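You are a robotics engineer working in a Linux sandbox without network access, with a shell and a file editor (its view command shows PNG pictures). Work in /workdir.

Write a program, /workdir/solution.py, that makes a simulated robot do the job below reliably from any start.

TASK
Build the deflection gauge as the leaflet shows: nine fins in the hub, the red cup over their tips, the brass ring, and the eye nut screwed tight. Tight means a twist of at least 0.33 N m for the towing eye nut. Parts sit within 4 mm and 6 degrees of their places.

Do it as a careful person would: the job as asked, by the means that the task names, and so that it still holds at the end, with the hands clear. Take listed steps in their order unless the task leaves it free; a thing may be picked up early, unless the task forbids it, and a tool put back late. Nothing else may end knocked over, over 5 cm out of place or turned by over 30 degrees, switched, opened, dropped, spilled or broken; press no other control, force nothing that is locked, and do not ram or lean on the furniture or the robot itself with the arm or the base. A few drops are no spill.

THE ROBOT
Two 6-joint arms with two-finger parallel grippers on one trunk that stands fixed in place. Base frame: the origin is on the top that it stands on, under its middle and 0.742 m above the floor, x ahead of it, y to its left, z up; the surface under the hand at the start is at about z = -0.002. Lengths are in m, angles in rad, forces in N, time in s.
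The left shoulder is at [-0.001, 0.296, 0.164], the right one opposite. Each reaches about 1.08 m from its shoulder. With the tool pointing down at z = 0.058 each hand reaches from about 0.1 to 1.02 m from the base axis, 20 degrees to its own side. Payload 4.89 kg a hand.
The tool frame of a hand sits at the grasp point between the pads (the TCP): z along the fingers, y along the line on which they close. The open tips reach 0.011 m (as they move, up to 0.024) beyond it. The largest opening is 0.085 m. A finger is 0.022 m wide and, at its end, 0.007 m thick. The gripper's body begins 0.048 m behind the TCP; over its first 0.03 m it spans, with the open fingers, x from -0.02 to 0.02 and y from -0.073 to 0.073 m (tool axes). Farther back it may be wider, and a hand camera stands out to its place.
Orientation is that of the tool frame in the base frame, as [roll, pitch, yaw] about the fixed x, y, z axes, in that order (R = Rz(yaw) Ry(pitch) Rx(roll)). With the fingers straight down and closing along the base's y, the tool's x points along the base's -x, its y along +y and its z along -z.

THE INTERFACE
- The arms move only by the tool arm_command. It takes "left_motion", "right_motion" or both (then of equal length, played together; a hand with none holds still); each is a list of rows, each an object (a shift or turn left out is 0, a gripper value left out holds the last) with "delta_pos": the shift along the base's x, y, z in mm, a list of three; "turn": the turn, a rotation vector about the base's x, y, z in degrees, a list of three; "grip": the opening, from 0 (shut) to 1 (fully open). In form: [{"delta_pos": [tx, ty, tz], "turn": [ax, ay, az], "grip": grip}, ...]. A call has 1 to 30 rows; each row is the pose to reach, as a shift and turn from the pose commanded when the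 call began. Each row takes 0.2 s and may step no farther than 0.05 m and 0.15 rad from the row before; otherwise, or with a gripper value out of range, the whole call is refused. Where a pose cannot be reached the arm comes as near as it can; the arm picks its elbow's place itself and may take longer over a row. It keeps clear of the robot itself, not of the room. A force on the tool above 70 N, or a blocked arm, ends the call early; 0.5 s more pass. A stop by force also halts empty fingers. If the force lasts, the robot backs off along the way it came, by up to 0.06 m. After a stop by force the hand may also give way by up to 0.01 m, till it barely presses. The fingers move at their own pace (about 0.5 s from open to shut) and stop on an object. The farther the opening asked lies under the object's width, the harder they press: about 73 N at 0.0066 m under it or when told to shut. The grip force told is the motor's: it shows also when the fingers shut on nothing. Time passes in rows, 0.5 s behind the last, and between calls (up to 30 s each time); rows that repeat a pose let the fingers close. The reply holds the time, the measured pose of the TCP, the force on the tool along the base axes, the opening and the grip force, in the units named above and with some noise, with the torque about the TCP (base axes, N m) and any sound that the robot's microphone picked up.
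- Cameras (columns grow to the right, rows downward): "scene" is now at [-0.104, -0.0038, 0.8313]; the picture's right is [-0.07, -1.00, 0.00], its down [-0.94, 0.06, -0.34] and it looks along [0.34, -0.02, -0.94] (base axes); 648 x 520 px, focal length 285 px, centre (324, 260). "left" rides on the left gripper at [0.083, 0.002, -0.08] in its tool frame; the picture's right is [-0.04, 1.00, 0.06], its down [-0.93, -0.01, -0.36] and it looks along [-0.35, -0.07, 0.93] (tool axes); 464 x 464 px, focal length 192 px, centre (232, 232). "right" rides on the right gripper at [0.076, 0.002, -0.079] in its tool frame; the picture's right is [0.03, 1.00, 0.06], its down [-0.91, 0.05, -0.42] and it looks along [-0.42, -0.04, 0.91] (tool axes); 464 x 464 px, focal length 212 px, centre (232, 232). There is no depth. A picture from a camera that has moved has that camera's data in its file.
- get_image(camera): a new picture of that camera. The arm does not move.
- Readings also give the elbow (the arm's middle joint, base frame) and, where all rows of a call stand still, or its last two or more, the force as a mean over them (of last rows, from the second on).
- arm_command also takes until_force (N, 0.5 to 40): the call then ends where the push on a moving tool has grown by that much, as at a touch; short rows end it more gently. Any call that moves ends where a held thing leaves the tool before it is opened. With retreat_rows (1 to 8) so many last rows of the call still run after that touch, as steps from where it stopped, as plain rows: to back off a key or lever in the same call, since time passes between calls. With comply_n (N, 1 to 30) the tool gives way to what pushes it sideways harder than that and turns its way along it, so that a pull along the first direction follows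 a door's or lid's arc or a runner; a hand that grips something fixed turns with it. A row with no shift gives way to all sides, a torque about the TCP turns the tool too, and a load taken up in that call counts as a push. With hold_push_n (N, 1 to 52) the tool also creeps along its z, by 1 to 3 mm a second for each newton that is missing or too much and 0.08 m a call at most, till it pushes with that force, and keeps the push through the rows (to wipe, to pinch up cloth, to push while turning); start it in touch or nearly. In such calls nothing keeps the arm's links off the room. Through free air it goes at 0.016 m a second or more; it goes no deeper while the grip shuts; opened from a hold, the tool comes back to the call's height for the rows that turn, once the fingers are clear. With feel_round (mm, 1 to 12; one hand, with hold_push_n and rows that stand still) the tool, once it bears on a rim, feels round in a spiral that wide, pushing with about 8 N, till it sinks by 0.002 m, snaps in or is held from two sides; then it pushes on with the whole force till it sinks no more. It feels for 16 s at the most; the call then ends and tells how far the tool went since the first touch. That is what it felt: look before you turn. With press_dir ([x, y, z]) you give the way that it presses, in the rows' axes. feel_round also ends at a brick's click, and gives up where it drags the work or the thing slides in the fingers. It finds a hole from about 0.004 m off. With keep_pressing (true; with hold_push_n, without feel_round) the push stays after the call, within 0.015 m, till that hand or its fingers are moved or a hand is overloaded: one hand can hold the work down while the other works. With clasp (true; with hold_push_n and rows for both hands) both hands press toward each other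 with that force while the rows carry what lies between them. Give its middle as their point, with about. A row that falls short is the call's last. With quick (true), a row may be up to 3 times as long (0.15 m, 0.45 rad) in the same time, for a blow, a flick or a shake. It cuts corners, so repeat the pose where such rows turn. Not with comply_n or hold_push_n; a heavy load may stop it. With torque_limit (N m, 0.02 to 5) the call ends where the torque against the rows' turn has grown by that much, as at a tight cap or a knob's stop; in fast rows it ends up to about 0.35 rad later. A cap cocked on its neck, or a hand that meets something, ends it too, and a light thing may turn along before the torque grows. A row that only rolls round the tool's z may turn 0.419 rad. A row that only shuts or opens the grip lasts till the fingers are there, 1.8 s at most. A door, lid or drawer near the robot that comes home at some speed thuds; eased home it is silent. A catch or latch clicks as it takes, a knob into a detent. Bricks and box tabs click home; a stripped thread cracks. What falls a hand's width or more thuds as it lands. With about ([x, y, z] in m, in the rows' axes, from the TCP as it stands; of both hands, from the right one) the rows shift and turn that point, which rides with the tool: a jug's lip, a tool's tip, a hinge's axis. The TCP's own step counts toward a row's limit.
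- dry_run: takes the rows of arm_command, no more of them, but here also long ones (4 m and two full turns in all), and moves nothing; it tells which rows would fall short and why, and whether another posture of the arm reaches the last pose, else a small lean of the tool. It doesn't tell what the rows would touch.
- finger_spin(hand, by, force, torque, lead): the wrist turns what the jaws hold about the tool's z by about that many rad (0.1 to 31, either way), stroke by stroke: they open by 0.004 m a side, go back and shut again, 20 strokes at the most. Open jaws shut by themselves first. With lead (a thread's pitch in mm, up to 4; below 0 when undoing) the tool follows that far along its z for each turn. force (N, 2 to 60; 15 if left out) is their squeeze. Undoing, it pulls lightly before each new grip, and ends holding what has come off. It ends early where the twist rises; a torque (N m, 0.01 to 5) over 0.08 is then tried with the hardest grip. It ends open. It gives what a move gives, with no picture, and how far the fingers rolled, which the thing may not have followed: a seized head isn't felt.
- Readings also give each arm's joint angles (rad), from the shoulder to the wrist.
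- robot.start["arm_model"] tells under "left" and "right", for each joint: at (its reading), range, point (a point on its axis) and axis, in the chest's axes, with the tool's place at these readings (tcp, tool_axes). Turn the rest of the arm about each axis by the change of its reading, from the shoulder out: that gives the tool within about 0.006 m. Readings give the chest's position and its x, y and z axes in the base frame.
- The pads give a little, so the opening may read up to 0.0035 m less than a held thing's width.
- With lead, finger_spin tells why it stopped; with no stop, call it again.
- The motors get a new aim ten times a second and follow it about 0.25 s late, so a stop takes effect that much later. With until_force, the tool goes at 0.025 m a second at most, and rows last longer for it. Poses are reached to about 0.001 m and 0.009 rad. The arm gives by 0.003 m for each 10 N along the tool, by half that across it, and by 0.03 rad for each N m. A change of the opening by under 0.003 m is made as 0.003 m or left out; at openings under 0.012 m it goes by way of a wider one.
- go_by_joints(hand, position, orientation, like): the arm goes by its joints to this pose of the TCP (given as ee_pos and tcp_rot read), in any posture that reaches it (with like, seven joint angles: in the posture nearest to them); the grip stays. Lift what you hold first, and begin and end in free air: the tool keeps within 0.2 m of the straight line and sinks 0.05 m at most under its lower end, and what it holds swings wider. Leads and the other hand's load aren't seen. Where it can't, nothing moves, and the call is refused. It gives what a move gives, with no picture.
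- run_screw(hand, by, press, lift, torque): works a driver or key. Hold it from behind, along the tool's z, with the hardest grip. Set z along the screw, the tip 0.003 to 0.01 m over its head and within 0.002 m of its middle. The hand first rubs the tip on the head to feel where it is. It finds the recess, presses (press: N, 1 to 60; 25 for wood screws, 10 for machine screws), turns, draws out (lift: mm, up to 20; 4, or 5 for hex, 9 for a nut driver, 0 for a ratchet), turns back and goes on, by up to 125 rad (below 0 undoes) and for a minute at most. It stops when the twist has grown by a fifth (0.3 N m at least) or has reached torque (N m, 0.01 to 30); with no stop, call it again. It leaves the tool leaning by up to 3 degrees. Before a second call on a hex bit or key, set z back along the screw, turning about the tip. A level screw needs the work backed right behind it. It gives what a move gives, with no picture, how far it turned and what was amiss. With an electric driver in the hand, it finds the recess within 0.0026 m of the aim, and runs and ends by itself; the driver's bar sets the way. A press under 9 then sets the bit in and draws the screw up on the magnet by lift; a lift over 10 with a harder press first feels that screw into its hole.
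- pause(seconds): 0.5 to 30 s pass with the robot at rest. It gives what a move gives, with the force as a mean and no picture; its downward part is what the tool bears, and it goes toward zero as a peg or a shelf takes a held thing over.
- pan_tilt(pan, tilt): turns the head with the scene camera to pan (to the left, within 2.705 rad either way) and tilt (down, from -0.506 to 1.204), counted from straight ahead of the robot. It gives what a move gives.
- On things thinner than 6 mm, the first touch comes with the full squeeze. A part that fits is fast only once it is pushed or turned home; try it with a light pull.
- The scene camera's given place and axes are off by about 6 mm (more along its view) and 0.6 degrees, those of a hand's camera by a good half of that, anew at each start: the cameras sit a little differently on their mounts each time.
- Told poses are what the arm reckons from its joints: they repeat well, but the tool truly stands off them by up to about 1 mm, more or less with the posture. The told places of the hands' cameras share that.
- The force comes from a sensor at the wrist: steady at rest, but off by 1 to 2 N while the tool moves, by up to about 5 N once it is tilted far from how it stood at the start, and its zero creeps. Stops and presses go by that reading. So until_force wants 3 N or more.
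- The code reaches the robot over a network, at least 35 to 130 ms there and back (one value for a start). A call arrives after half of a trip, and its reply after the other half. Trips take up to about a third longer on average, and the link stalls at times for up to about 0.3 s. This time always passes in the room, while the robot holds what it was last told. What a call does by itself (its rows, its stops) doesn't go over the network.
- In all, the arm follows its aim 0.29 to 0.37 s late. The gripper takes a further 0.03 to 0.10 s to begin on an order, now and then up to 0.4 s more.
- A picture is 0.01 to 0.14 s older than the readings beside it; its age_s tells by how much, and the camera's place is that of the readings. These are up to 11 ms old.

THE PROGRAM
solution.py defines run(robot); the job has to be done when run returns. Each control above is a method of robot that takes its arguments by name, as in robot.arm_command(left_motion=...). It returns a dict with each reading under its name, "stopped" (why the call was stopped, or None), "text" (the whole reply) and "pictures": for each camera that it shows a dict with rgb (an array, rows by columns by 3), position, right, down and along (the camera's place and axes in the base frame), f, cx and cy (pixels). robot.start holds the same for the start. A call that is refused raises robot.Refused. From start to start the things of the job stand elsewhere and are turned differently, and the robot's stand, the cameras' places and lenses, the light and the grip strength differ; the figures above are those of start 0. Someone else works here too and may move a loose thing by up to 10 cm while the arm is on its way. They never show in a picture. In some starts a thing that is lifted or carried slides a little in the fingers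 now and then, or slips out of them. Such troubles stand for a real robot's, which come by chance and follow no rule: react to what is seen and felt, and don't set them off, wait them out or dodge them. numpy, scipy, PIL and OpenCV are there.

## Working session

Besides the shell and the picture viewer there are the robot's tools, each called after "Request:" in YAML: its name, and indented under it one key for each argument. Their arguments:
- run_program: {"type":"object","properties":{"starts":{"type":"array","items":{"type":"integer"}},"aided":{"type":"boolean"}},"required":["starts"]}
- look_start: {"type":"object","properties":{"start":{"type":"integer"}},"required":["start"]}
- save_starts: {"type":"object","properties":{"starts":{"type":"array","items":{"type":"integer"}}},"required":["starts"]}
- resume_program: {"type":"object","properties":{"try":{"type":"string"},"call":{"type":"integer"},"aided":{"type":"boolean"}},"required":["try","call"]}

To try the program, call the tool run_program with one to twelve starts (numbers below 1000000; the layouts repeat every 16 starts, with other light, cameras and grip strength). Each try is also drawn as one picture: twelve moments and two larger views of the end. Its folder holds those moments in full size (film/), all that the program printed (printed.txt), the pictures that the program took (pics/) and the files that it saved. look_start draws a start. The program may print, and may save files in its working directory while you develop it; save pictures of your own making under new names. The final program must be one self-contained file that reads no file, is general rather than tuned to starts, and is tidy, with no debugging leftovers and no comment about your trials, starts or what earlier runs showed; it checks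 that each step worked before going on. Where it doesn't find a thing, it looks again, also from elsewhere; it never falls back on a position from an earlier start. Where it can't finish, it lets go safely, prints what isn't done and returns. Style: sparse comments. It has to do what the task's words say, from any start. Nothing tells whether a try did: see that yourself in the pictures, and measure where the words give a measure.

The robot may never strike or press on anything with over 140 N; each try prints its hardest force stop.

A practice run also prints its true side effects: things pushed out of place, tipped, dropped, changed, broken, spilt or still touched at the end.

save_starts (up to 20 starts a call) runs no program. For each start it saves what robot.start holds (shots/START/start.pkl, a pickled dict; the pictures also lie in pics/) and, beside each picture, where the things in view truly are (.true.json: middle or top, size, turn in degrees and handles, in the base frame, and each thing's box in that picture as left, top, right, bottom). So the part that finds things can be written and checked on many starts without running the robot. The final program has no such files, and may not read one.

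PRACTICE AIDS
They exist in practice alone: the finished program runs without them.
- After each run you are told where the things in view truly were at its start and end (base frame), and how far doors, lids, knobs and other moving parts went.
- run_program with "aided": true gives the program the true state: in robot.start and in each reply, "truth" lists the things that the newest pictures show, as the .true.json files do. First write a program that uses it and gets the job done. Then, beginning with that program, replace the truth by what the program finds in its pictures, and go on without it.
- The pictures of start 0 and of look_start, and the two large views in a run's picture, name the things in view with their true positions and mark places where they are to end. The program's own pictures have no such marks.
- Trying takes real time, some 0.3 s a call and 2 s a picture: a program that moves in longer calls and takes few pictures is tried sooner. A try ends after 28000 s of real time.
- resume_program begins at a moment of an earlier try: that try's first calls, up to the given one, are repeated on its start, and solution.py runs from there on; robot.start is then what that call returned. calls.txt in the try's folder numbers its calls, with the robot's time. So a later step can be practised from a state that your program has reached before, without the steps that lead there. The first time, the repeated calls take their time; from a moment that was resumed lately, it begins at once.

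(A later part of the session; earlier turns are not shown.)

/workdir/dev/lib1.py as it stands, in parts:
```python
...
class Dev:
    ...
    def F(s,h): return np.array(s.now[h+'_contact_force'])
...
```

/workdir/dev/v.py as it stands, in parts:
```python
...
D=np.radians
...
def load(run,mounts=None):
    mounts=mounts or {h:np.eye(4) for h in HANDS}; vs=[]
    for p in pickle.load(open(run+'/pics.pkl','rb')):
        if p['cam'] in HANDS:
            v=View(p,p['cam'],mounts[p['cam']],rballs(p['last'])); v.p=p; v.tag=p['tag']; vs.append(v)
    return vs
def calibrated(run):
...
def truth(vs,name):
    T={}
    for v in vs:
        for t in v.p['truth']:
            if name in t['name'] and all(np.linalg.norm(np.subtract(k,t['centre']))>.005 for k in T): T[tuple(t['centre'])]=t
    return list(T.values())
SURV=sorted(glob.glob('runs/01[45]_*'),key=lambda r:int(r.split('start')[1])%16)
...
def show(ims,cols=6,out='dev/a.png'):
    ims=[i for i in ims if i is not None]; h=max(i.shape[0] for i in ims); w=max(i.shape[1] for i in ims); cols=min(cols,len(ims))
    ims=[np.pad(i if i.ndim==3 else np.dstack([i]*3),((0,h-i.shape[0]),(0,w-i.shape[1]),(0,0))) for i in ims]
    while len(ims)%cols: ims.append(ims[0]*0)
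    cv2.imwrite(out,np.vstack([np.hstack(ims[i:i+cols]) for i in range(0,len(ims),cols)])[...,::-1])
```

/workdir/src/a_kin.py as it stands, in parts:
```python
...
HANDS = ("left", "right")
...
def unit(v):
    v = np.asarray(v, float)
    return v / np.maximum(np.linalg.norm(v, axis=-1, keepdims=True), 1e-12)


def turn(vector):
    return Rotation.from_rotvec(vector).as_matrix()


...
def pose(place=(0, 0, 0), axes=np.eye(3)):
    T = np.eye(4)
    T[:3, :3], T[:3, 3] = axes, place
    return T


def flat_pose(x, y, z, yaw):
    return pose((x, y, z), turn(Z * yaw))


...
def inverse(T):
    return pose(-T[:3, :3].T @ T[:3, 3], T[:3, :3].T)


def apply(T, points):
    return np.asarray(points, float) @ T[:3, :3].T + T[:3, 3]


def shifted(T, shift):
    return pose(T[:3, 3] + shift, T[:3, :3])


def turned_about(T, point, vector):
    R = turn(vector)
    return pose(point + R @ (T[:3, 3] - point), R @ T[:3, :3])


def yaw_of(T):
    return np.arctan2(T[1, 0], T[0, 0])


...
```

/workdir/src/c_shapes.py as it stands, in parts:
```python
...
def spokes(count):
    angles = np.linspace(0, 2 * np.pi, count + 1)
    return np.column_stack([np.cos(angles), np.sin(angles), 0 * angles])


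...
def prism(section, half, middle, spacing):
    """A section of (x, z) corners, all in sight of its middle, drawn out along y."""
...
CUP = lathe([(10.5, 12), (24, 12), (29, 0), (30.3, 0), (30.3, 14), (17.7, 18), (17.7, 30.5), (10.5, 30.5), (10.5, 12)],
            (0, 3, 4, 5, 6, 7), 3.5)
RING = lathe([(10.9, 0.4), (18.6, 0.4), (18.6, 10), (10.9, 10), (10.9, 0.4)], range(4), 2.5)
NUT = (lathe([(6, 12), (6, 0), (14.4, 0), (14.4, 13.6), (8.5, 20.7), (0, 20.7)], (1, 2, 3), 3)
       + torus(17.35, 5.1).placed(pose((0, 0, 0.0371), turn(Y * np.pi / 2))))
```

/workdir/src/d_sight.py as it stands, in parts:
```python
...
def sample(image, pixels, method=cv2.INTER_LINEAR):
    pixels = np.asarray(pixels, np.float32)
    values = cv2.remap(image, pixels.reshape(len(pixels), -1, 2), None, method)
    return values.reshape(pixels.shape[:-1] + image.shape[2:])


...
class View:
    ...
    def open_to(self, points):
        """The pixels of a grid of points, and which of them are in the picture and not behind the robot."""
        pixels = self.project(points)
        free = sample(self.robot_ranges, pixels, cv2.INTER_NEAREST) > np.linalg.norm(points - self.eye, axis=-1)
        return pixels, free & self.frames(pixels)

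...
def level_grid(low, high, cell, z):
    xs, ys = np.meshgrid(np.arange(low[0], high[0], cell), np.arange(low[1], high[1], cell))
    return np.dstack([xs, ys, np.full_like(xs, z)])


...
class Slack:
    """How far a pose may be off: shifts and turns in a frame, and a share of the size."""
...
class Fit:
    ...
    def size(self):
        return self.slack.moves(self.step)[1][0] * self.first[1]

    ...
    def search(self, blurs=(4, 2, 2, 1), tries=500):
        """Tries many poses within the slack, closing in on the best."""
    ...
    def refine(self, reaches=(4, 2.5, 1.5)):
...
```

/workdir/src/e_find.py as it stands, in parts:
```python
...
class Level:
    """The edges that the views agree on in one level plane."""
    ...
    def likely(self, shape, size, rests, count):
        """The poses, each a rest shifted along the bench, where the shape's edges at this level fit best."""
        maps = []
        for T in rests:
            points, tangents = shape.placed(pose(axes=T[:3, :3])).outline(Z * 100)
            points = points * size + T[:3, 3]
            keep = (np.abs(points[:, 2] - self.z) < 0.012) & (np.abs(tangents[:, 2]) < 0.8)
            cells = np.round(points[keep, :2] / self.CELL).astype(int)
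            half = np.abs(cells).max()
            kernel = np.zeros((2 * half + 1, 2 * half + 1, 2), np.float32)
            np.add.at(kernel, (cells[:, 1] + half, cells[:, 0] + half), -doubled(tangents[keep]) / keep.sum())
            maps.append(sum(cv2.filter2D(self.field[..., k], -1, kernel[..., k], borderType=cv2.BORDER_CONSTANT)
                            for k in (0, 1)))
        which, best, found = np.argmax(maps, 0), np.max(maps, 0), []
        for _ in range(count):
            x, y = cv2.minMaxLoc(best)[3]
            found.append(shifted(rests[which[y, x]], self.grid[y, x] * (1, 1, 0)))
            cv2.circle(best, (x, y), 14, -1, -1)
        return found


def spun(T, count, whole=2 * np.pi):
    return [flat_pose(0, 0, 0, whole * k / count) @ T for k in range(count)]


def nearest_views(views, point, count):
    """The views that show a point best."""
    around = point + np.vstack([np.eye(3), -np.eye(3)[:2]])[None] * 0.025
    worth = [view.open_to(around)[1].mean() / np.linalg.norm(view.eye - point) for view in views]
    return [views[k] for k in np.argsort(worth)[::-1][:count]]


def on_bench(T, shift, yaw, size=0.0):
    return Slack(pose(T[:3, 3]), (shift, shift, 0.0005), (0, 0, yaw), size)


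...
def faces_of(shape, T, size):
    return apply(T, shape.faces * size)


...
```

```bash
cd /workdir && cat > dev/t9.py <<'E'
exec(open('dev/v.py').read())
def tints(views,z,cell=.004):
    grid=level_grid(*BENCH_AREA,cell,z); layers=[]
    for view in views:
        pixels,shown=view.open_to(grid)
        r,g,b=np.log(sample(view.rgb,pixels)+8).transpose(2,0,1)
        layer=np.dstack([r-g,b-g,g])
        shown&=unit(view.eye-grid)[...,2]>.45
        layer[~shown]=np.nan; layers.append(layer)
    return grid,np.array(layers)
import warnings; warnings.simplefilter('ignore')
ims=[]
for r in [SURV[k] for k in (0,3,5,7,10,12,13,14)]:
    vs,z=calibrated(r); z=np.mean(list(z.values()))
    grid,L=tints(vs,z+.006,.003)
    core=(grid[...,0]>0)&(grid[...,0]<.3)&(abs(grid[...,1])<.35)
    for h in HANDS:
        k=[v.hand==h for v in vs]
        L[k]-=np.nanmedian(L[k][:,core],(0,1))
    M=np.nanmedian(L,0)
    rgb=np.dstack([M[...,2]*.4+M[...,0],M[...,2]*.4,M[...,2]*.4+M[...,1]])
    ims.append(np.nan_to_num(np.clip(128+rgb*200,0,255)).astype(np.uint8))
show(ims,4)
im=cv2.imread('dev/a.png'); cv2.imwrite('dev/a.png',cv2.resize(im,None,fx=1.5,fy=1.5))
E
python dev/t9.py
```

```text
(no output)
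```

View /workdir/dev/a.png

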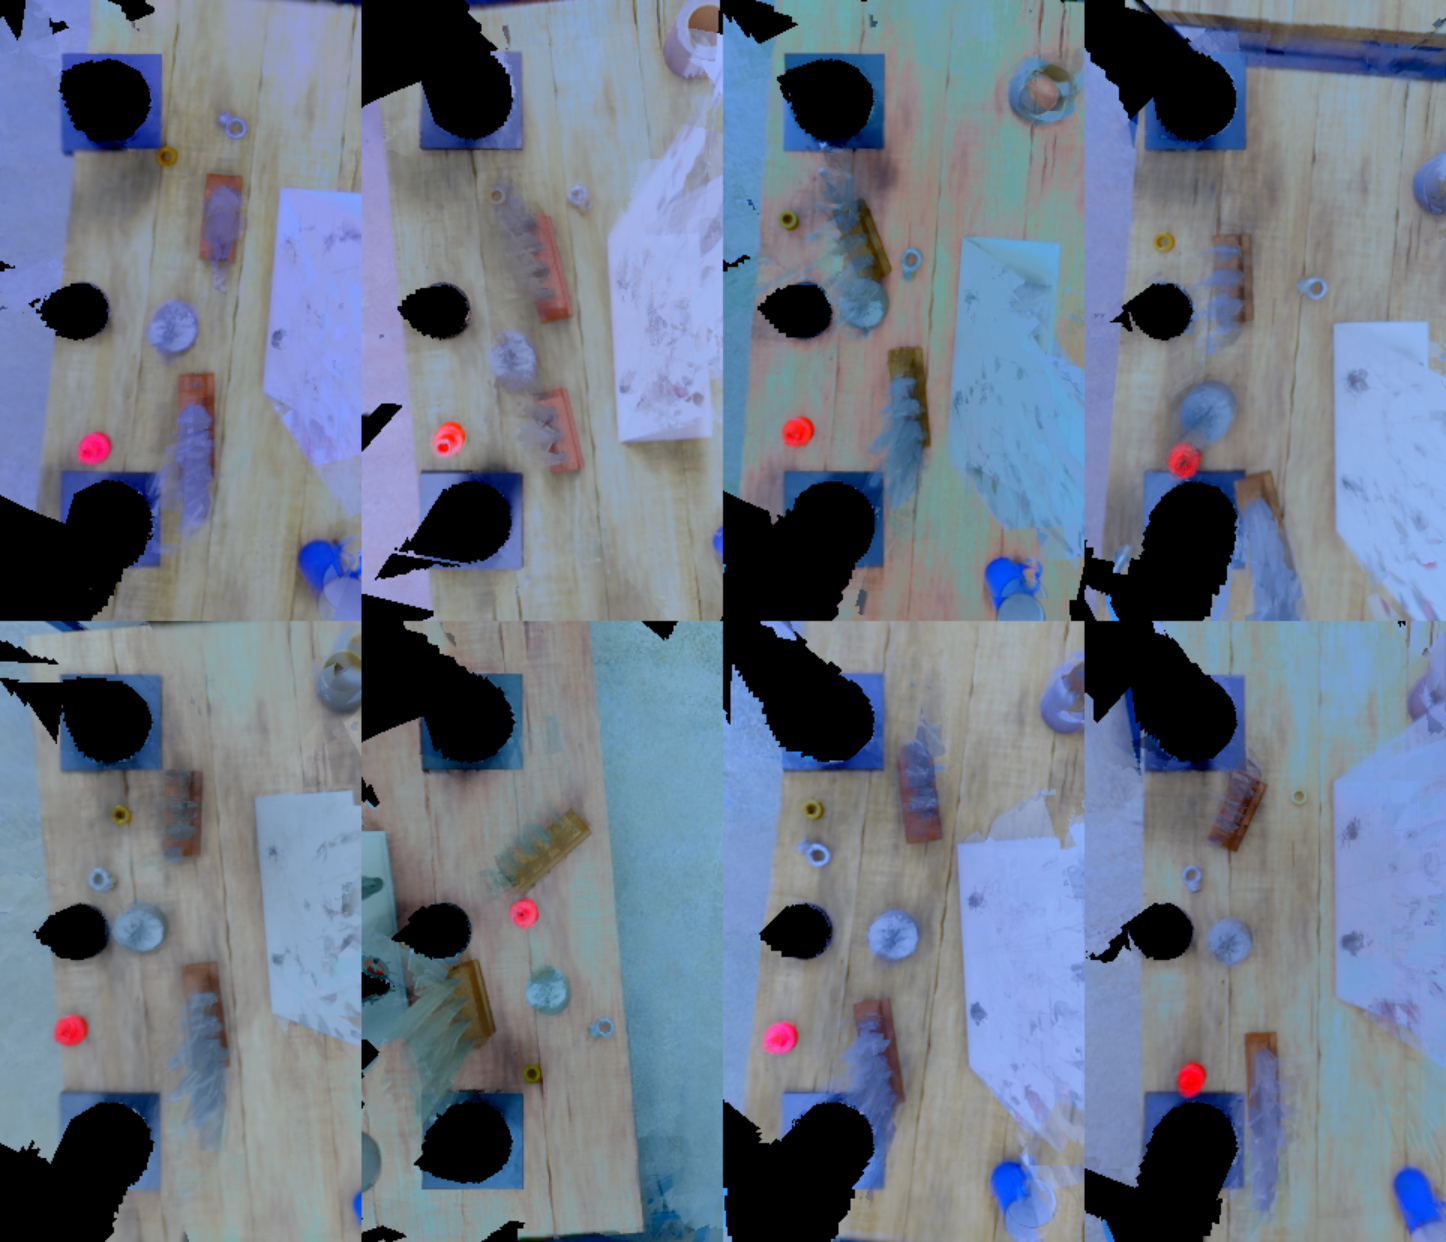

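```bash
cd /workdir && cat >> src/c_shapes.py <<'E'
LEAFLET = prism([(-97.5, 0), (97.5, 0), (0, 269)], 212.5, (0, 90), 12)
E
cat >> src/e_find.py <<'E'


def tints(view, points):
    """How red and how blue those of the points look that the view shows."""
    pixels, shown = view.open_to(points[None])
    red, green, blue = np.log(sample(view.rgb, pixels)[shown] + 8).T
    return np.column_stack([red - green, blue - (red + green) / 2])


def tint_of(fit):
    """How much redder and bluer a fitted thing is than what lies around it."""
    inner = faces_of(fit.shape, fit.T, fit.size).mean(1)
    outer = inner.mean(0) + spokes(32) * (0.015 + 0.6 * np.ptp(inner, axis=0).max())
    seen = [(tints(view, inner), tints(view, outer)) for view in fit.views]
    return np.median([a.mean(0) - np.median(b, 0) for a, b in seen if len(a) and len(b)] or [(0, 0)], 0)
E
cat > dev/t9.py <<'E'
exec(open('dev/v.py').read())
def err(T,c,name,vs):
    t=min(truth(vs,name),key=lambda t:np.linalg.norm(apply(T,c)-t['centre'])); return np.linalg.norm((apply(T,c)-t['centre'])[:2]*1000),t['yaw']
for r in SURV[int(sys.argv[1])::2]:
    vs,z=calibrated(r); z=np.mean(list(z.values())); s=truth(vs,'hub')[0]['size'][2]/.2128; t0=time.time()
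    L=Level(vs,z+.008)
    lying=pose(Z*(z+.0178*s),turn(Y*D(102.7))@turn(Z*np.pi)); lying[0,3]=-.0362*s
    print(r[9:],end=' ')
    for name,sh,rest,c in(('cup',CUP,pose(Z*z),0),('ring',RING,pose(Z*z),0),('nut',NUT,lying,.029)):
        fs=[]
        for T in L.likely(sh,s,spun(rest,18 if c else 1),5):
            eye=apply(T,Z*.0371*s) if c else T[:3,3]; near=nearest_views(vs,eye,6)
            fs.append(max((Fit(sh,turned_about(T,eye,Z*a),s,on_bench(pose(eye),.0015,.2 if c else 0),near).search((2,1),150).refine((2.5,1.5)) for a in np.arange(12 if c else 1)*np.pi/6),key=lambda f:f.score+.5*tint_of(f)[1]))
        print('  ',name,*['%.2f(%.0f)%s'%(F.score,err(F.T,(0,0,c*s),name,vs)[0],(tint_of(F)*100).astype(int)) for F in sorted(fs,key=lambda f:-f.score)[:2+(c>0)]],end='')
    print(' t%.0f'%(time.time()-t0))
    t0=time.time()
    fs=[Fit(LEAFLET,T,1,Slack(T,(.012,.04,0),(0,0,.06),.06),vs).search((8,4,4,2,1)).refine() for T in Level(vs,z,np.array([(-.4,-.7),(.75,.7)])).likely(LEAFLET,1,spun(pose(Z*z),36,np.pi),10)]
    print('      leaflet',*['%.2f(%.0f)'%(F.score,err(F.T,(0,0,.13),'leaflet',vs)[0] if truth(vs,'leaflet') else F.T[0,3]*1000) for F in fs],'t%.0f'%(time.time()-t0))
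E
export OMP_NUM_THREADS=1 OPENBLAS_NUM_THREADS=1; (python dev/t9.py 0 > /tmp/o0 &  python dev/t9.py 1 > /tmp/o1; wait); cat /tmp/o0 /tmp/o1 | sed 's/  */ /g'
```

```text
start0 cup 0.61(1)[ 94 -10] 0.21(275)[-5 29] ring 0.67(1)[ 12 -50] 0.41(149)[-5 34] nut 0.34(2)[-3 33] 0.33(147)[ 6 -20] 0.21(720)[77 -4] t3
 leaflet 0.19(510) 0.31(651) 0.39(1) 0.20(189) 0.23(686) 0.22(358) 0.10(526) 0.20(499) 0.22(369) 0.10(521) t4
start18 cup 0.64(1)[ 65 -38] 0.21(453)[ -1 -15] ring 0.72(0)[ -5 -45] 0.37(111)[-22 13] nut 0.44(2)[-23 13] 0.34(107)[ -4 -23] 0.24(398)[ 53 -30] t4
 leaflet 0.26(373) 0.38(688) 0.29(461) 0.10(632) 0.39(685) 0.25(407) 0.22(533) 0.16(455) 0.28(574) 0.27(379) t3
start4 cup 0.58(1)[ 87 -31] 0.23(419)[-6 2] ring 0.72(1)[-24 15] 0.41(258)[-21 34] nut 0.46(2)[-22 35] 0.33(263)[-14 8] 0.22(498)[-3 3] t3
 leaflet 0.11(539) 0.35(683) 0.12(557) 0.50(756) 0.34(45) 0.33(68) 0.35(45) 0.15(538) 0.28(145) 0.44(738) t4
start6 cup 0.74(1)[ 77 -31] 0.23(338)[-5 8] ring 0.67(1)[ 10 -47] 0.35(123)[-9 15] nut 0.35(3)[-8 12] 0.33(131)[ 5 -23] 0.26(341)[ 81 -30] t4
 leaflet 0.30(744) 0.35(788) 0.17(586) 0.16(600) 0.20(461) 0.24(633) 0.11(613) 0.10(568) 0.23(518) 0.14(503) t3
start8 cup 0.69(1)[ 84 -26] 0.29(590)[ 1 -14] ring 0.76(1)[ -1 -34] 0.41(149)[-15 43] nut 0.38(4)[-15 44] 0.30(143)[ 0 -19] 0.24(543)[ 80 -24] t4
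 leaflet 0.34(675) 0.29(453) 0.11(617) 0.06(584) 0.31(710) 0.23(491) 0.21(79) 0.24(273) 0.21(428) 0.23(312) t4
start10 cup 0.57(1)[ 82 -31] 0.17(238)[-13 18] ring 0.37(0)[ 5 -32] 0.33(134)[-13 21] nut 0.36(2)[-11 18] 0.24(132)[ 2 -14] 0.20(306)[ 68 -23] t4
 leaflet 0.41(1) 0.18(468) 0.25(627) 0.19(196) 0.19(558) 0.16(204) 0.28(692) 0.41(1) 0.07(499) 0.19(198) t4
start13 cup 0.66(1)[47 -3] 0.23(281)[-10 14] ring 0.56(2)[ -3 -45] 0.44(174)[-15 24] nut 0.39(1)[-17 23] 0.30(161)[ -1 -26] 0.30(281)[38 -3] t4
 leaflet 0.31(-51) 0.21(188) 0.31(295) 0.21(-21) 0.26(-44) 0.15(172) 0.30(109) 0.21(-3) 0.24(482) 0.20(67) t4
start15 cup 0.54(1)[108 -41] 0.23(599)[0 0] ring 0.67(1)[-3 9] 0.38(263)[-7 26] nut 0.39(2)[-5 24] 0.31(269)[-6 8] 0.29(407)[110 -37] t4
 leaflet 0.07(502) 0.10(456) 0.11(451) 0.10(452) 0.23(498) 0.10(507) 0.05(447) 0.07(491) 0.21(717) 0.16(341) t3
start1 cup 0.66(1)[ 90 -27] 0.20(576)[-7 17] ring 0.59(1)[ 7 -40] 0.39(217)[-11 27] nut 0.41(3)[-12 28] 0.29(218)[ 3 -19] 0.25(586)[ 74 -21] t4
 leaflet 0.30(581) 0.08(495) 0.17(567) 0.10(446) 0.22(381) 0.55(661) 0.11(443) 0.12(463) 0.11(501) 0.54(667) t3
start3 cup 0.67(0)[ 70 -35] 0.21(550)[0 8] ring 0.56(1)[ 14 -37] 0.38(163)[-4 21] nut 0.36(3)[-2 18] 0.29(569)[ 63 -22] 0.27(176)[ 7 -20] t3
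 leaflet 0.29(609) 0.28(418) 0.28(410) 0.29(664) 0.22(425) 0.11(605) 0.19(496) 0.38(602) 0.11(609) 0.11(608) t3
start5 cup 0.71(1)[ 90 -51] 0.22(414)[-7 13] ring 0.65(0)[ -2 -41] 0.37(258)[-19 26] nut 0.43(2)[-17 26] 0.34(268)[ -2 -19] 0.26(417)[ 87 -49] t4
 leaflet 0.34(668) 0.33(1) 0.26(506) 0.27(565) 0.19(590) 0.08(595) 0.10(621) 0.26(570) 0.40(678) 0.10(588) t4
start7 cup 0.43(2)[ 67 -33] 0.18(435)[-5 14] ring 0.67(2)[ 10 -43] 0.35(320)[-10 24] nut 0.31(1)[-11 25] 0.28(317)[ 5 -21] 0.15(449)[0 0] t4
 leaflet 0.58(918) 0.43(791) 0.07(701) 0.15(606) 0.07(711) 0.08(722) 0.11(637) 0.44(806) 0.52(894) 0.58(932) t3
start9 cup 0.74(1)[ 94 -36] 0.24(539)[-13 17] ring 0.64(2)[ 3 -34] 0.43(228)[-17 21] nut 0.44(3)[-20 25] 0.31(236)[ 0 -15] 0.22(549)[ 71 -25] t4
 leaflet 0.36(1) 0.29(654) 0.18(532) 0.30(703) 0.26(475) 0.25(421) 0.35(651) 0.09(588) 0.29(697) 0.21(509) t3
start11 cup 0.66(2)[ 99 -29] 0.19(827)[-2 13] ring 0.44(1)[ 5 -30] 0.42(81)[-9 26] nut 0.34(0)[-9 26] 0.27(66)[ 2 -14] 0.23(202)[ 83 -22] t3
 leaflet 0.24(669) 0.26(538) 0.20(555) 0.21(524) 0.22(658) 0.08(409) 0.25(696) 0.26(447) 0.10(420) 0.21(484) t3
start14 cup 0.63(1)[98 -4] 0.21(371)[-7 22] ring 0.54(1)[ 4 -33] 0.40(93)[-11 32] nut 0.37(3)[-13 39] 0.30(88)[ 2 -17] 0.25(374)[98 -4] t4
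 leaflet 0.27(656) 0.36(652) 0.08(606) 0.19(543) 0.17(537) 0.10(590) 0.27(645) 0.21(560) 0.23(353) 0.20(578) t3
```

```bash
cd /workdir && cat > dev/t10.py <<'E'
exec(open('dev/v.py').read())
def bare_bench(views,z,cell=.005):
    grid=level_grid((-.45,-.7),(.75,.7),cell,z)
    middle=(np.abs(grid[...,0]-.16)<.16)&(np.abs(grid[...,1])<.33)
    bare=np.zeros(grid.shape[:2]); seen=bare.copy()
    for hand in HANDS:
        layers=[]
        for view in (v for v in views if v.hand==hand):
            pixels,shown=view.open_to(grid)
            r,g,b=np.log(sample(cv2.blur(view.rgb,(3,3)),pixels)+8).transpose(2,0,1)
            layers.append((b-(r+g)/2,shown))
        blue,shown=map(np.array,zip(*layers))
        usual=np.median(blue[shown&middle])
        bare+=(shown&(blue-usual<.09)&(blue-usual>-.3)).sum(0); seen+=shown.sum(0)
    return grid,bare,seen
ims=[]
for r in SURV:
    vs,z=calibrated(r); z=np.mean(list(z.values()))
    grid,bare,seen=bare_bench(vs,z)
    m=bare>.2*seen
    im=np.dstack([m*255,bare/np.maximum(seen,1)*255,(seen>0)*100]).astype(np.uint8)
    for t in truth(vs,'leaflet'):
        P=apply(flat_pose(*t['centre'],D(t['yaw'])),np.array([(1,1,0),(1,-1,0),(-1,-1,0),(-1,1,0)])*t['size']/2)
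        cv2.polylines(im,[((P[:,:2]-grid[0,0,:2])/.005).astype(np.int32)],True,(0,255,255))
    ims.append(im)
show(ims,5)
E
python dev/t10.py
```

```text
(no output)
```

View /workdir/dev/a.png

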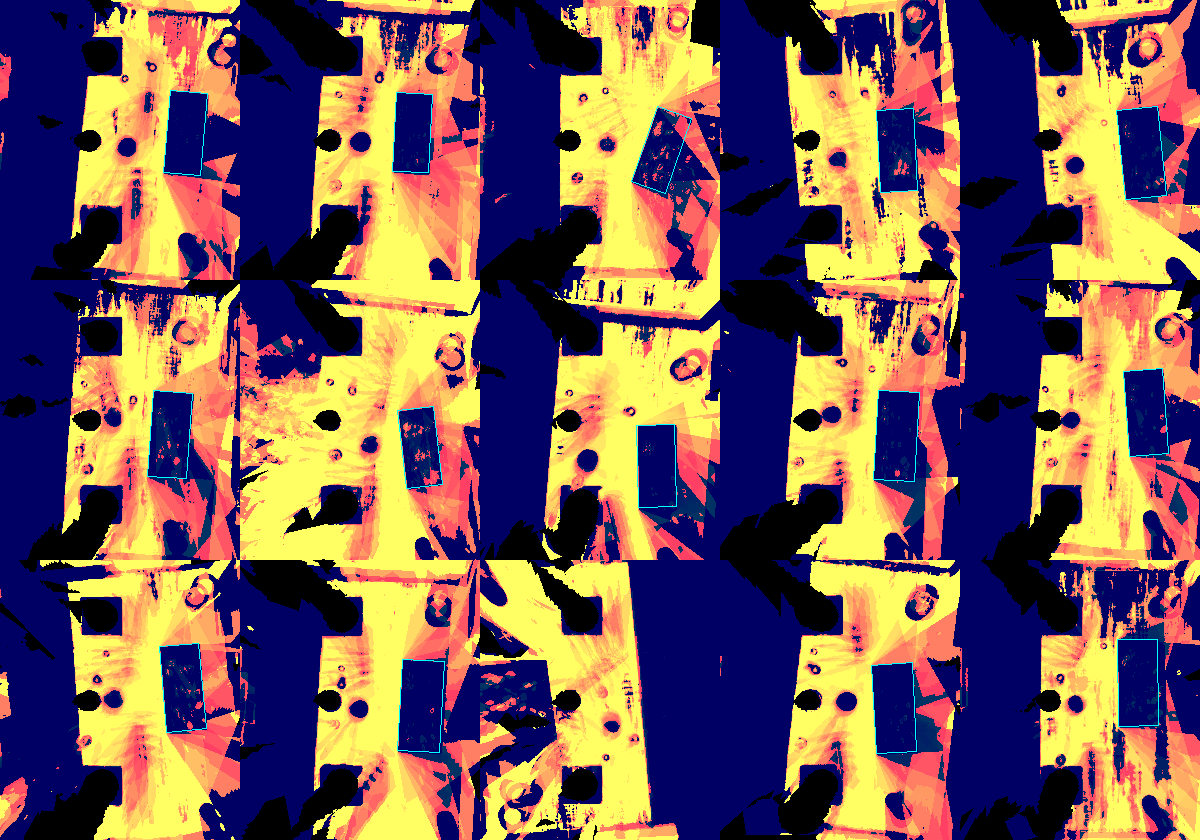

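```bash
cd /workdir && python - <<'E'
s=open('src/e_find.py').read()
i=s.index('def tints(view')
s=s[:i]+'''def tints(view, points):
    """How red and how blue a grid of points looks, and which of them the view shows."""
    pixels, shown = view.open_to(points)
    return np.log(sample(view.rgb, pixels) + 8) @ np.array([(1, -0.5), (-1, -0.5), (0, 1)]), shown


def tint_of(fit):
    """How much redder and bluer a fitted thing is than what lies around it."""
    inner = faces_of(fit.shape, fit.T, fit.size).mean(1)
    outer = inner.mean(0) + spokes(32) * (0.015 + 0.6 * np.ptp(inner, axis=0).max())
    seen = [[tint[shown] for tint, shown in (tints(view, inner[None]), tints(view, outer[None]))] for view in fit.views]
    return np.median([a.mean(0) - np.median(b, 0) for a, b in seen if len(a) and len(b)] or [(0, 0)], 0)


def bare_bench(views, bench):
    """A grid on the bench, and where enough views show the colour of its wood."""
    grid = level_grid((-0.45, -0.7), (0.75, 0.7), 0.005, bench)
    middle = np.all(np.abs(grid[..., :2] - (0.16, 0)) < (0.16, 0.33), -1)
    votes = 0
    for hand in HANDS:
        tint, shown = map(np.array, zip(*(tints(view, grid) for view in views if view.hand == hand)))
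        blue = tint[..., 1] - np.median(tint[shown & middle, 1])
        votes = votes + (shown * ((np.abs(blue + 0.1) < 0.2) - 0.15)).sum(0)
    return grid, (votes > 0).astype(np.float32)


def find_leaflet(views, grid, bare):
    """The leaflet's stand, sought where the bench's colour has a hole of its size."""
    rests, maps = spun(pose(Z * grid[0, 0, 2]), 24, np.pi), []
    for T in rests:
        out = (np.abs(apply(inverse(T), level_grid((-0.28, -0.28), (0.281, 0.281), 0.005, 0))[..., :2]) - LEAFLET_HALF)
        inside, around = out.max(-1) < 0, np.abs(out.max(-1) - 0.025) < 0.025
        maps.append(cv2.filter2D(bare, -1, around / around.sum() - inside / inside.sum(), borderType=cv2.BORDER_CONSTANT))
    fits = [Fit(LEAFLET, T @ pose(Y * k * 0.03), 1.0, Slack(T, (0.01, 0.02, 0), (0, 0, 0.06), 0.06), views)
            for T in peaks(maps, rests, grid, 4) for k in (-1, 0, 1)]
    return max((fit.search((8, 4, 4, 2, 1)).refine() for fit in fits), key=lambda fit: (fit.score - 0.1) * fit.count)
'''
s=s.replace('''        which, best, found = np.argmax(maps, 0), np.max(maps, 0), []
        for _ in range(count):
            x, y = cv2.minMaxLoc(best)[3]
            found.append(shifted(rests[which[y, x]], self.grid[y, x] * (1, 1, 0)))
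            cv2.circle(best, (x, y), 14, -1, -1)
        return found
''','''        return peaks(maps, rests, self.grid, count)


def peaks(maps, rests, grid, count):
    which, best, found = np.argmax(maps, 0), np.max(maps, 0), []
    for _ in range(count):
        x, y = cv2.minMaxLoc(best)[3]
        found.append(shifted(rests[which[y, x]], grid[y, x] * (1, 1, 0)))
        cv2.circle(best, (x, y), 14, -1, -1)
    return found
''')
open('src/e_find.py','w').write(s)
s=open('src/c_shapes.py').read()
s=s.replace('LEAFLET = prism','LEAFLET_HALF, LEAFLET_HEIGHT = np.array([0.0975, 0.2125]), 0.269\nLEAFLET = prism')
open('src/c_shapes.py','w').write(s)
E
cat > dev/t9.py <<'E'
exec(open('dev/v.py').read())
for r in SURV[int(sys.argv[1])::2]:
    vs,z=calibrated(r); z=np.mean(list(z.values())); t0=time.time()
    F=find_leaflet(vs,*bare_bench(vs,z)); t=truth(vs,'leaflet')
    print(r[9:],'%.2f'%F.score,F.count,F.T[:2,3],round(np.degrees(yaw_of(F.T))-90),round(F.size*.425,3),[(x['centre'],x['yaw'],x['size'][0]) for x in t],'t%.0f'%(time.time()-t0))
E
export OMP_NUM_THREADS=1 OPENBLAS_NUM_THREADS=1; (python dev/t9.py 0 > /tmp/o0 &  python dev/t9.py 1 > /tmp/o1; wait); cat /tmp/o0 /tmp/o1 | sed 's/  */ /g'
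```

```text
start0 0.39 1105 [ 0.476 -0.034] -85 0.407 [([0.476, -0.035, 0.127], -85.0, 0.408)] t3
start18 0.33 887 [0.458 0.051] -71 0.395 [([0.458, 0.05, 0.122], -71.0, 0.396)] t3
start4 0.44 875 [0.458 0.065] 84 0.444 [([0.458, 0.065, 0.134], -96.0, 0.445)] t3
start6 0.38 1149 [0.451 0.139] 83 0.392 [([0.45, 0.137, 0.119], -97.0, 0.392)] t3
start8 0.37 956 [0.433 0.08 ] -87 0.448 [([0.432, 0.079, 0.139], -87.0, 0.446)] t3
start10 0.41 958 [ 0.464 -0.06 ] 85 0.429 [([0.464, -0.061, 0.13], -95.0, 0.429)] t3
start13 0.45 420 [-0.181 -0.002] 82 0.375 [] t2
start15 0.26 947 [ 0.441 -0.086] -91 0.432 [([0.44, -0.086, 0.133], -91.0, 0.432)] t2
start1 0.37 1111 [ 0.412 -0.036] -87 0.393 [([0.412, -0.036, 0.12], -87.0, 0.393)] t3
start3 0.39 1145 [0.436 0.053] -93 0.407 [([0.435, 0.053, 0.12], -93.0, 0.407)] t3
start5 0.33 1234 [0.4 0.075] -86 0.427 [([0.4, 0.074, 0.133], -86.0, 0.427)] t3
start7 0.38 919 [0.436 0.231] -91 0.41 [([0.433, 0.23, 0.123], -91.0, 0.411)] t2
start9 0.36 989 [ 0.48 -0.039] -94 0.421 [([0.481, -0.038, 0.132], -94.0, 0.424)] t3
start11 0.34 858 [0.456 0.033] -87 0.455 [([0.456, 0.031, 0.14], -87.0, 0.455)] t3
start14 0.40 876 [0.422 0.042] -93 0.445 [([0.421, 0.042, 0.134], -93.0, 0.445)] t3
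```

```bash
cd /workdir && cut -c1-260 runs/013_start0/printed.txt | tail -32; grep -h STOP runs/*/printed.txt | cut -c1-150 | sed 's/[0-9.]\+/N/g' | sort | uniq -c; python - <<'E'
import pickle
P=pickle.load(open('runs/014_start7/pics.pkl','rb'))
print({t['name']:(t['centre'],t['foot_top_z']) for p in P for t in p['truth'] if 'cup' in t['name'] or 'hub' in t['name']})
print([k for k in P[0]['last']])
E
head -5 runs/013_start0/calls.txt | cut -c1-200
```

```text
[ 0.9149 -0.2477  1.9414  1.6936  1.5708  2.7857] [ 0.9149 -0.2477  1.9414  1.6936  1.5708  2.2857]
    [([0.189, 0.033, 0.248], -73.0, 0, [0.217, 0.279]), ([0.189, 0.033, 0.104], -23.0, 0, [-0.002, 0.211])]
over left t 38.4 p [0.1884 0.0331 0.2678] err mm [-0.1 -0.2 -0.2] mrad [-0.  2.  4.] F [-0.4  0.   0.2] M [-0.01 -0.05 -0.01] w 0.0099 73.3 
  STOP stopped in row 12 (left hand): the force on the tool changed by as much as was asked; the commanded pose now lies on the row's line, as far along as the tool got
touch left t 41.5 p [0.188  0.0337 0.2572] err mm [0. 0. 0.] mrad [0. 0. 0.] F [-2.4  2.2  0.5] M [-0.03 -0.12  0.01] w 0.0099 72.3 ["stopped in row 12 (left hand): the force on the tool changed by as much as was asked; the commanded pose now lies on the row's
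    [([0.188, 0.034, 0.238], -73.0, 0, [0.207, 0.269]), ([0.188, 0.034, 0.104], -23.0, 0, [-0.002, 0.211])]
  resync (np.float64(0.001319090595827284), np.float64(0.02311977513709115)) ['the left tool went since the first touch: [0.0011, 0.0003, -0.0001]']
felt left t 58.7 p [0.1893 0.0338 0.257 ] err mm [0. 0. 0.] mrad [0. 0. 0.] F [-4.5  2.9  9.6] M [ 0.09 -0.07 -0.06] w 0.0099 72.6 ['the left tool went since the first touch: [0.0011, 0.0003, -0.0001]']
    [([0.189, 0.034, 0.238], -74.0, 0, [0.207, 0.268]), ([0.189, 0.034, 0.104], -21.0, 0, [-0.002, 0.211])]
  resync (np.float64(0.0005916079783099739), np.float64(0.020242253484028618)) []
turn left t 60.7 p [0.1898 0.0339 0.2567] err mm [0. 0. 0.] mrad [0. 0. 0.] F [-1.4  1.5  5.1] M [0.09 0.23 0.02] w 0.0099 72.5 
    [([0.19, 0.034, 0.237], -130.0, 0, [0.207, 0.268]), ([0.19, 0.034, 0.104], -22.0, 0, [-0.002, 0.211])]
  resync (np.float64(9.999999999998899e-05), np.float64(0.003512496119126723)) []
turn left t 62.5 p [0.1897 0.0339 0.2567] err mm [0. 0. 0.] mrad [0. 0. 0.] F [-1.2  1.8  4.9] M [0.03 0.25 0.04] w 0.0099 72.9 
    [([0.19, 0.034, 0.237], 173.0, 0, [0.206, 0.268]), ([0.19, 0.034, 0.104], -22.0, 0, [-0.002, 0.211])]
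  resync (np.float64(0.00033166247903550764), np.float64(0.002000591044772682)) []
turn left t 64.4 p [0.1898 0.034  0.2564] err mm [0. 0. 0.] mrad [0. 0. 0.] F [-1.9  0.3  5.4] M [ 0.31 -0.04  0.05] w 0.0099 73.0 
    [([0.19, 0.034, 0.237], 115.0, 0, [0.206, 0.268]), ([0.19, 0.034, 0.104], -22.0, 0, [-0.002, 0.211])]
  resync (np.float64(0.00042426406871193576), np.float64(0.004069220765462891)) []
turn left t 66.3 p [0.1897 0.0341 0.256 ] err mm [0. 0. 0.] mrad [0. 0. 0.] F [-2.8  0.9  7.5] M [ 0.48 -0.38  0.03] w 0.0099 72.9 
    [([0.19, 0.034, 0.237], 58.0, 0, [0.206, 0.267]), ([0.19, 0.034, 0.104], -22.0, 0, [-0.002, 0.211])]
  resync (np.float64(0.0007681145747868746), np.float64(0.004483867566330019)) []
turn left t 68.1 p [0.1904 0.034  0.2557] err mm [0. 0. 0.] mrad [0. 0. 0.] F [-3.4 -0.8  6.4] M [-0.04 -0.55  0.05] w 0.0099 72.9 
    [([0.191, 0.034, 0.236], 1.0, 0, [0.206, 0.267]), ([0.19, 0.034, 0.104], -22.0, 0, [-0.002, 0.211])]
    [([0.191, 0.034, 0.236], 1.0, 0, [0.206, 0.267]), ([0.19, 0.034, 0.104], -22.0, 0, [-0.002, 0.211])]
  resync (np.float64(0.004902040391510418), np.float64(0.003467563405045773)) []
pull left t 71.3 p [0.1905 0.0339 0.2558] err mm [0. 0. 0.] mrad [0. 0. 0.] F [ 0.1 -0.6 -7. ] M [-0.15 -0.62  0.  ] w 0.0099 72.2 
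    [([0.191, 0.034, 0.236], 1.0, 0, [0.206, 0.267]), ([0.19, 0.034, 0.104], -22.0, 0, [-0.002, 0.211])]
spun left t 136.3 p [0.1889 0.0338 0.2512] err mm [0. 0. 0.] mrad [0. 0. 0.] F [-0.5 -0.2 -0.2] M [ 0.01 -0.06 -0.01] w 0.0163 0.2 ['fingers rolled: 16.057', 'strokes: 6']
    [([0.189, 0.034, 0.236], -19.0, 0, [0.205, 0.267]), ([0.189, 0.034, 0.104], -23.0, 0, [-0.002, 0.211])]
spun left t 199.0 p [0.1868 0.035  0.249 ] err mm [0. 0. 0.] mrad [0. 0. 0.] F [-0.3 -0.6  0.6] M [ 0.04 -0.08  0.  ] w 0.0163 0.1 ['fingers rolled: 15.708', 'strokes: 6']
    [([0.187, 0.035, 0.236], -19.0, 0, [0.205, 0.267]), ([0.187, 0.035, 0.104], -25.0, 0, [-0.002, 0.211])]
      9   STOP stopped in row N (left hand): the force on the tool changed by as much as was asked; the commanded pose now lies on the row's line, as far alo
      1   STOP stopped in row N (left hand): the force on the tool changed by as much as was asked; the commanded pose now lies on the row's line, as far alon
      1   STOP stopped in row N (right hand): it sank and bears again, or is held from two sides; the commanded pose is now the measured one
      5   STOP stopped in row N (right hand): the force on the tool changed by as much as was asked; the commanded pose now lies on the row's line, as far al
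      3   STOP stopped in row N (right hand): the force on the tool changed by as much as was asked; the commanded pose now lies on the row's line, as far alo
{'gauge hub and shaft': ([0.091, 0.19, 0.103], [-0.006, 0.212]), 'red fin cup': ([0.037, 0.297, 0.01], [-0.006, 0.026])}
['stopped', 'text', 'time_s', 'left_ee_pos', 'left_tcp_rot', 'left_contact_force', 'left_mean force', 'left_moment', 'left_width', 'left_grasp_force', 'left_joint angles', 'left_elbow', 'right_ee_pos', 'right_tcp_rot', 'right_contact_force', 'right_mean force', 'right_moment', 'right_width', 'right_grasp_force', 'right_joint angles', 'right_elbow', "left joints allow a turn about the tool's z of", 'chest position', 'chest axes']
1 0.1 s dry_run
2 3.1 s arm_command
3 3.2 s get_image
4 5.7 s arm_command
5 7.1 s arm_command
```

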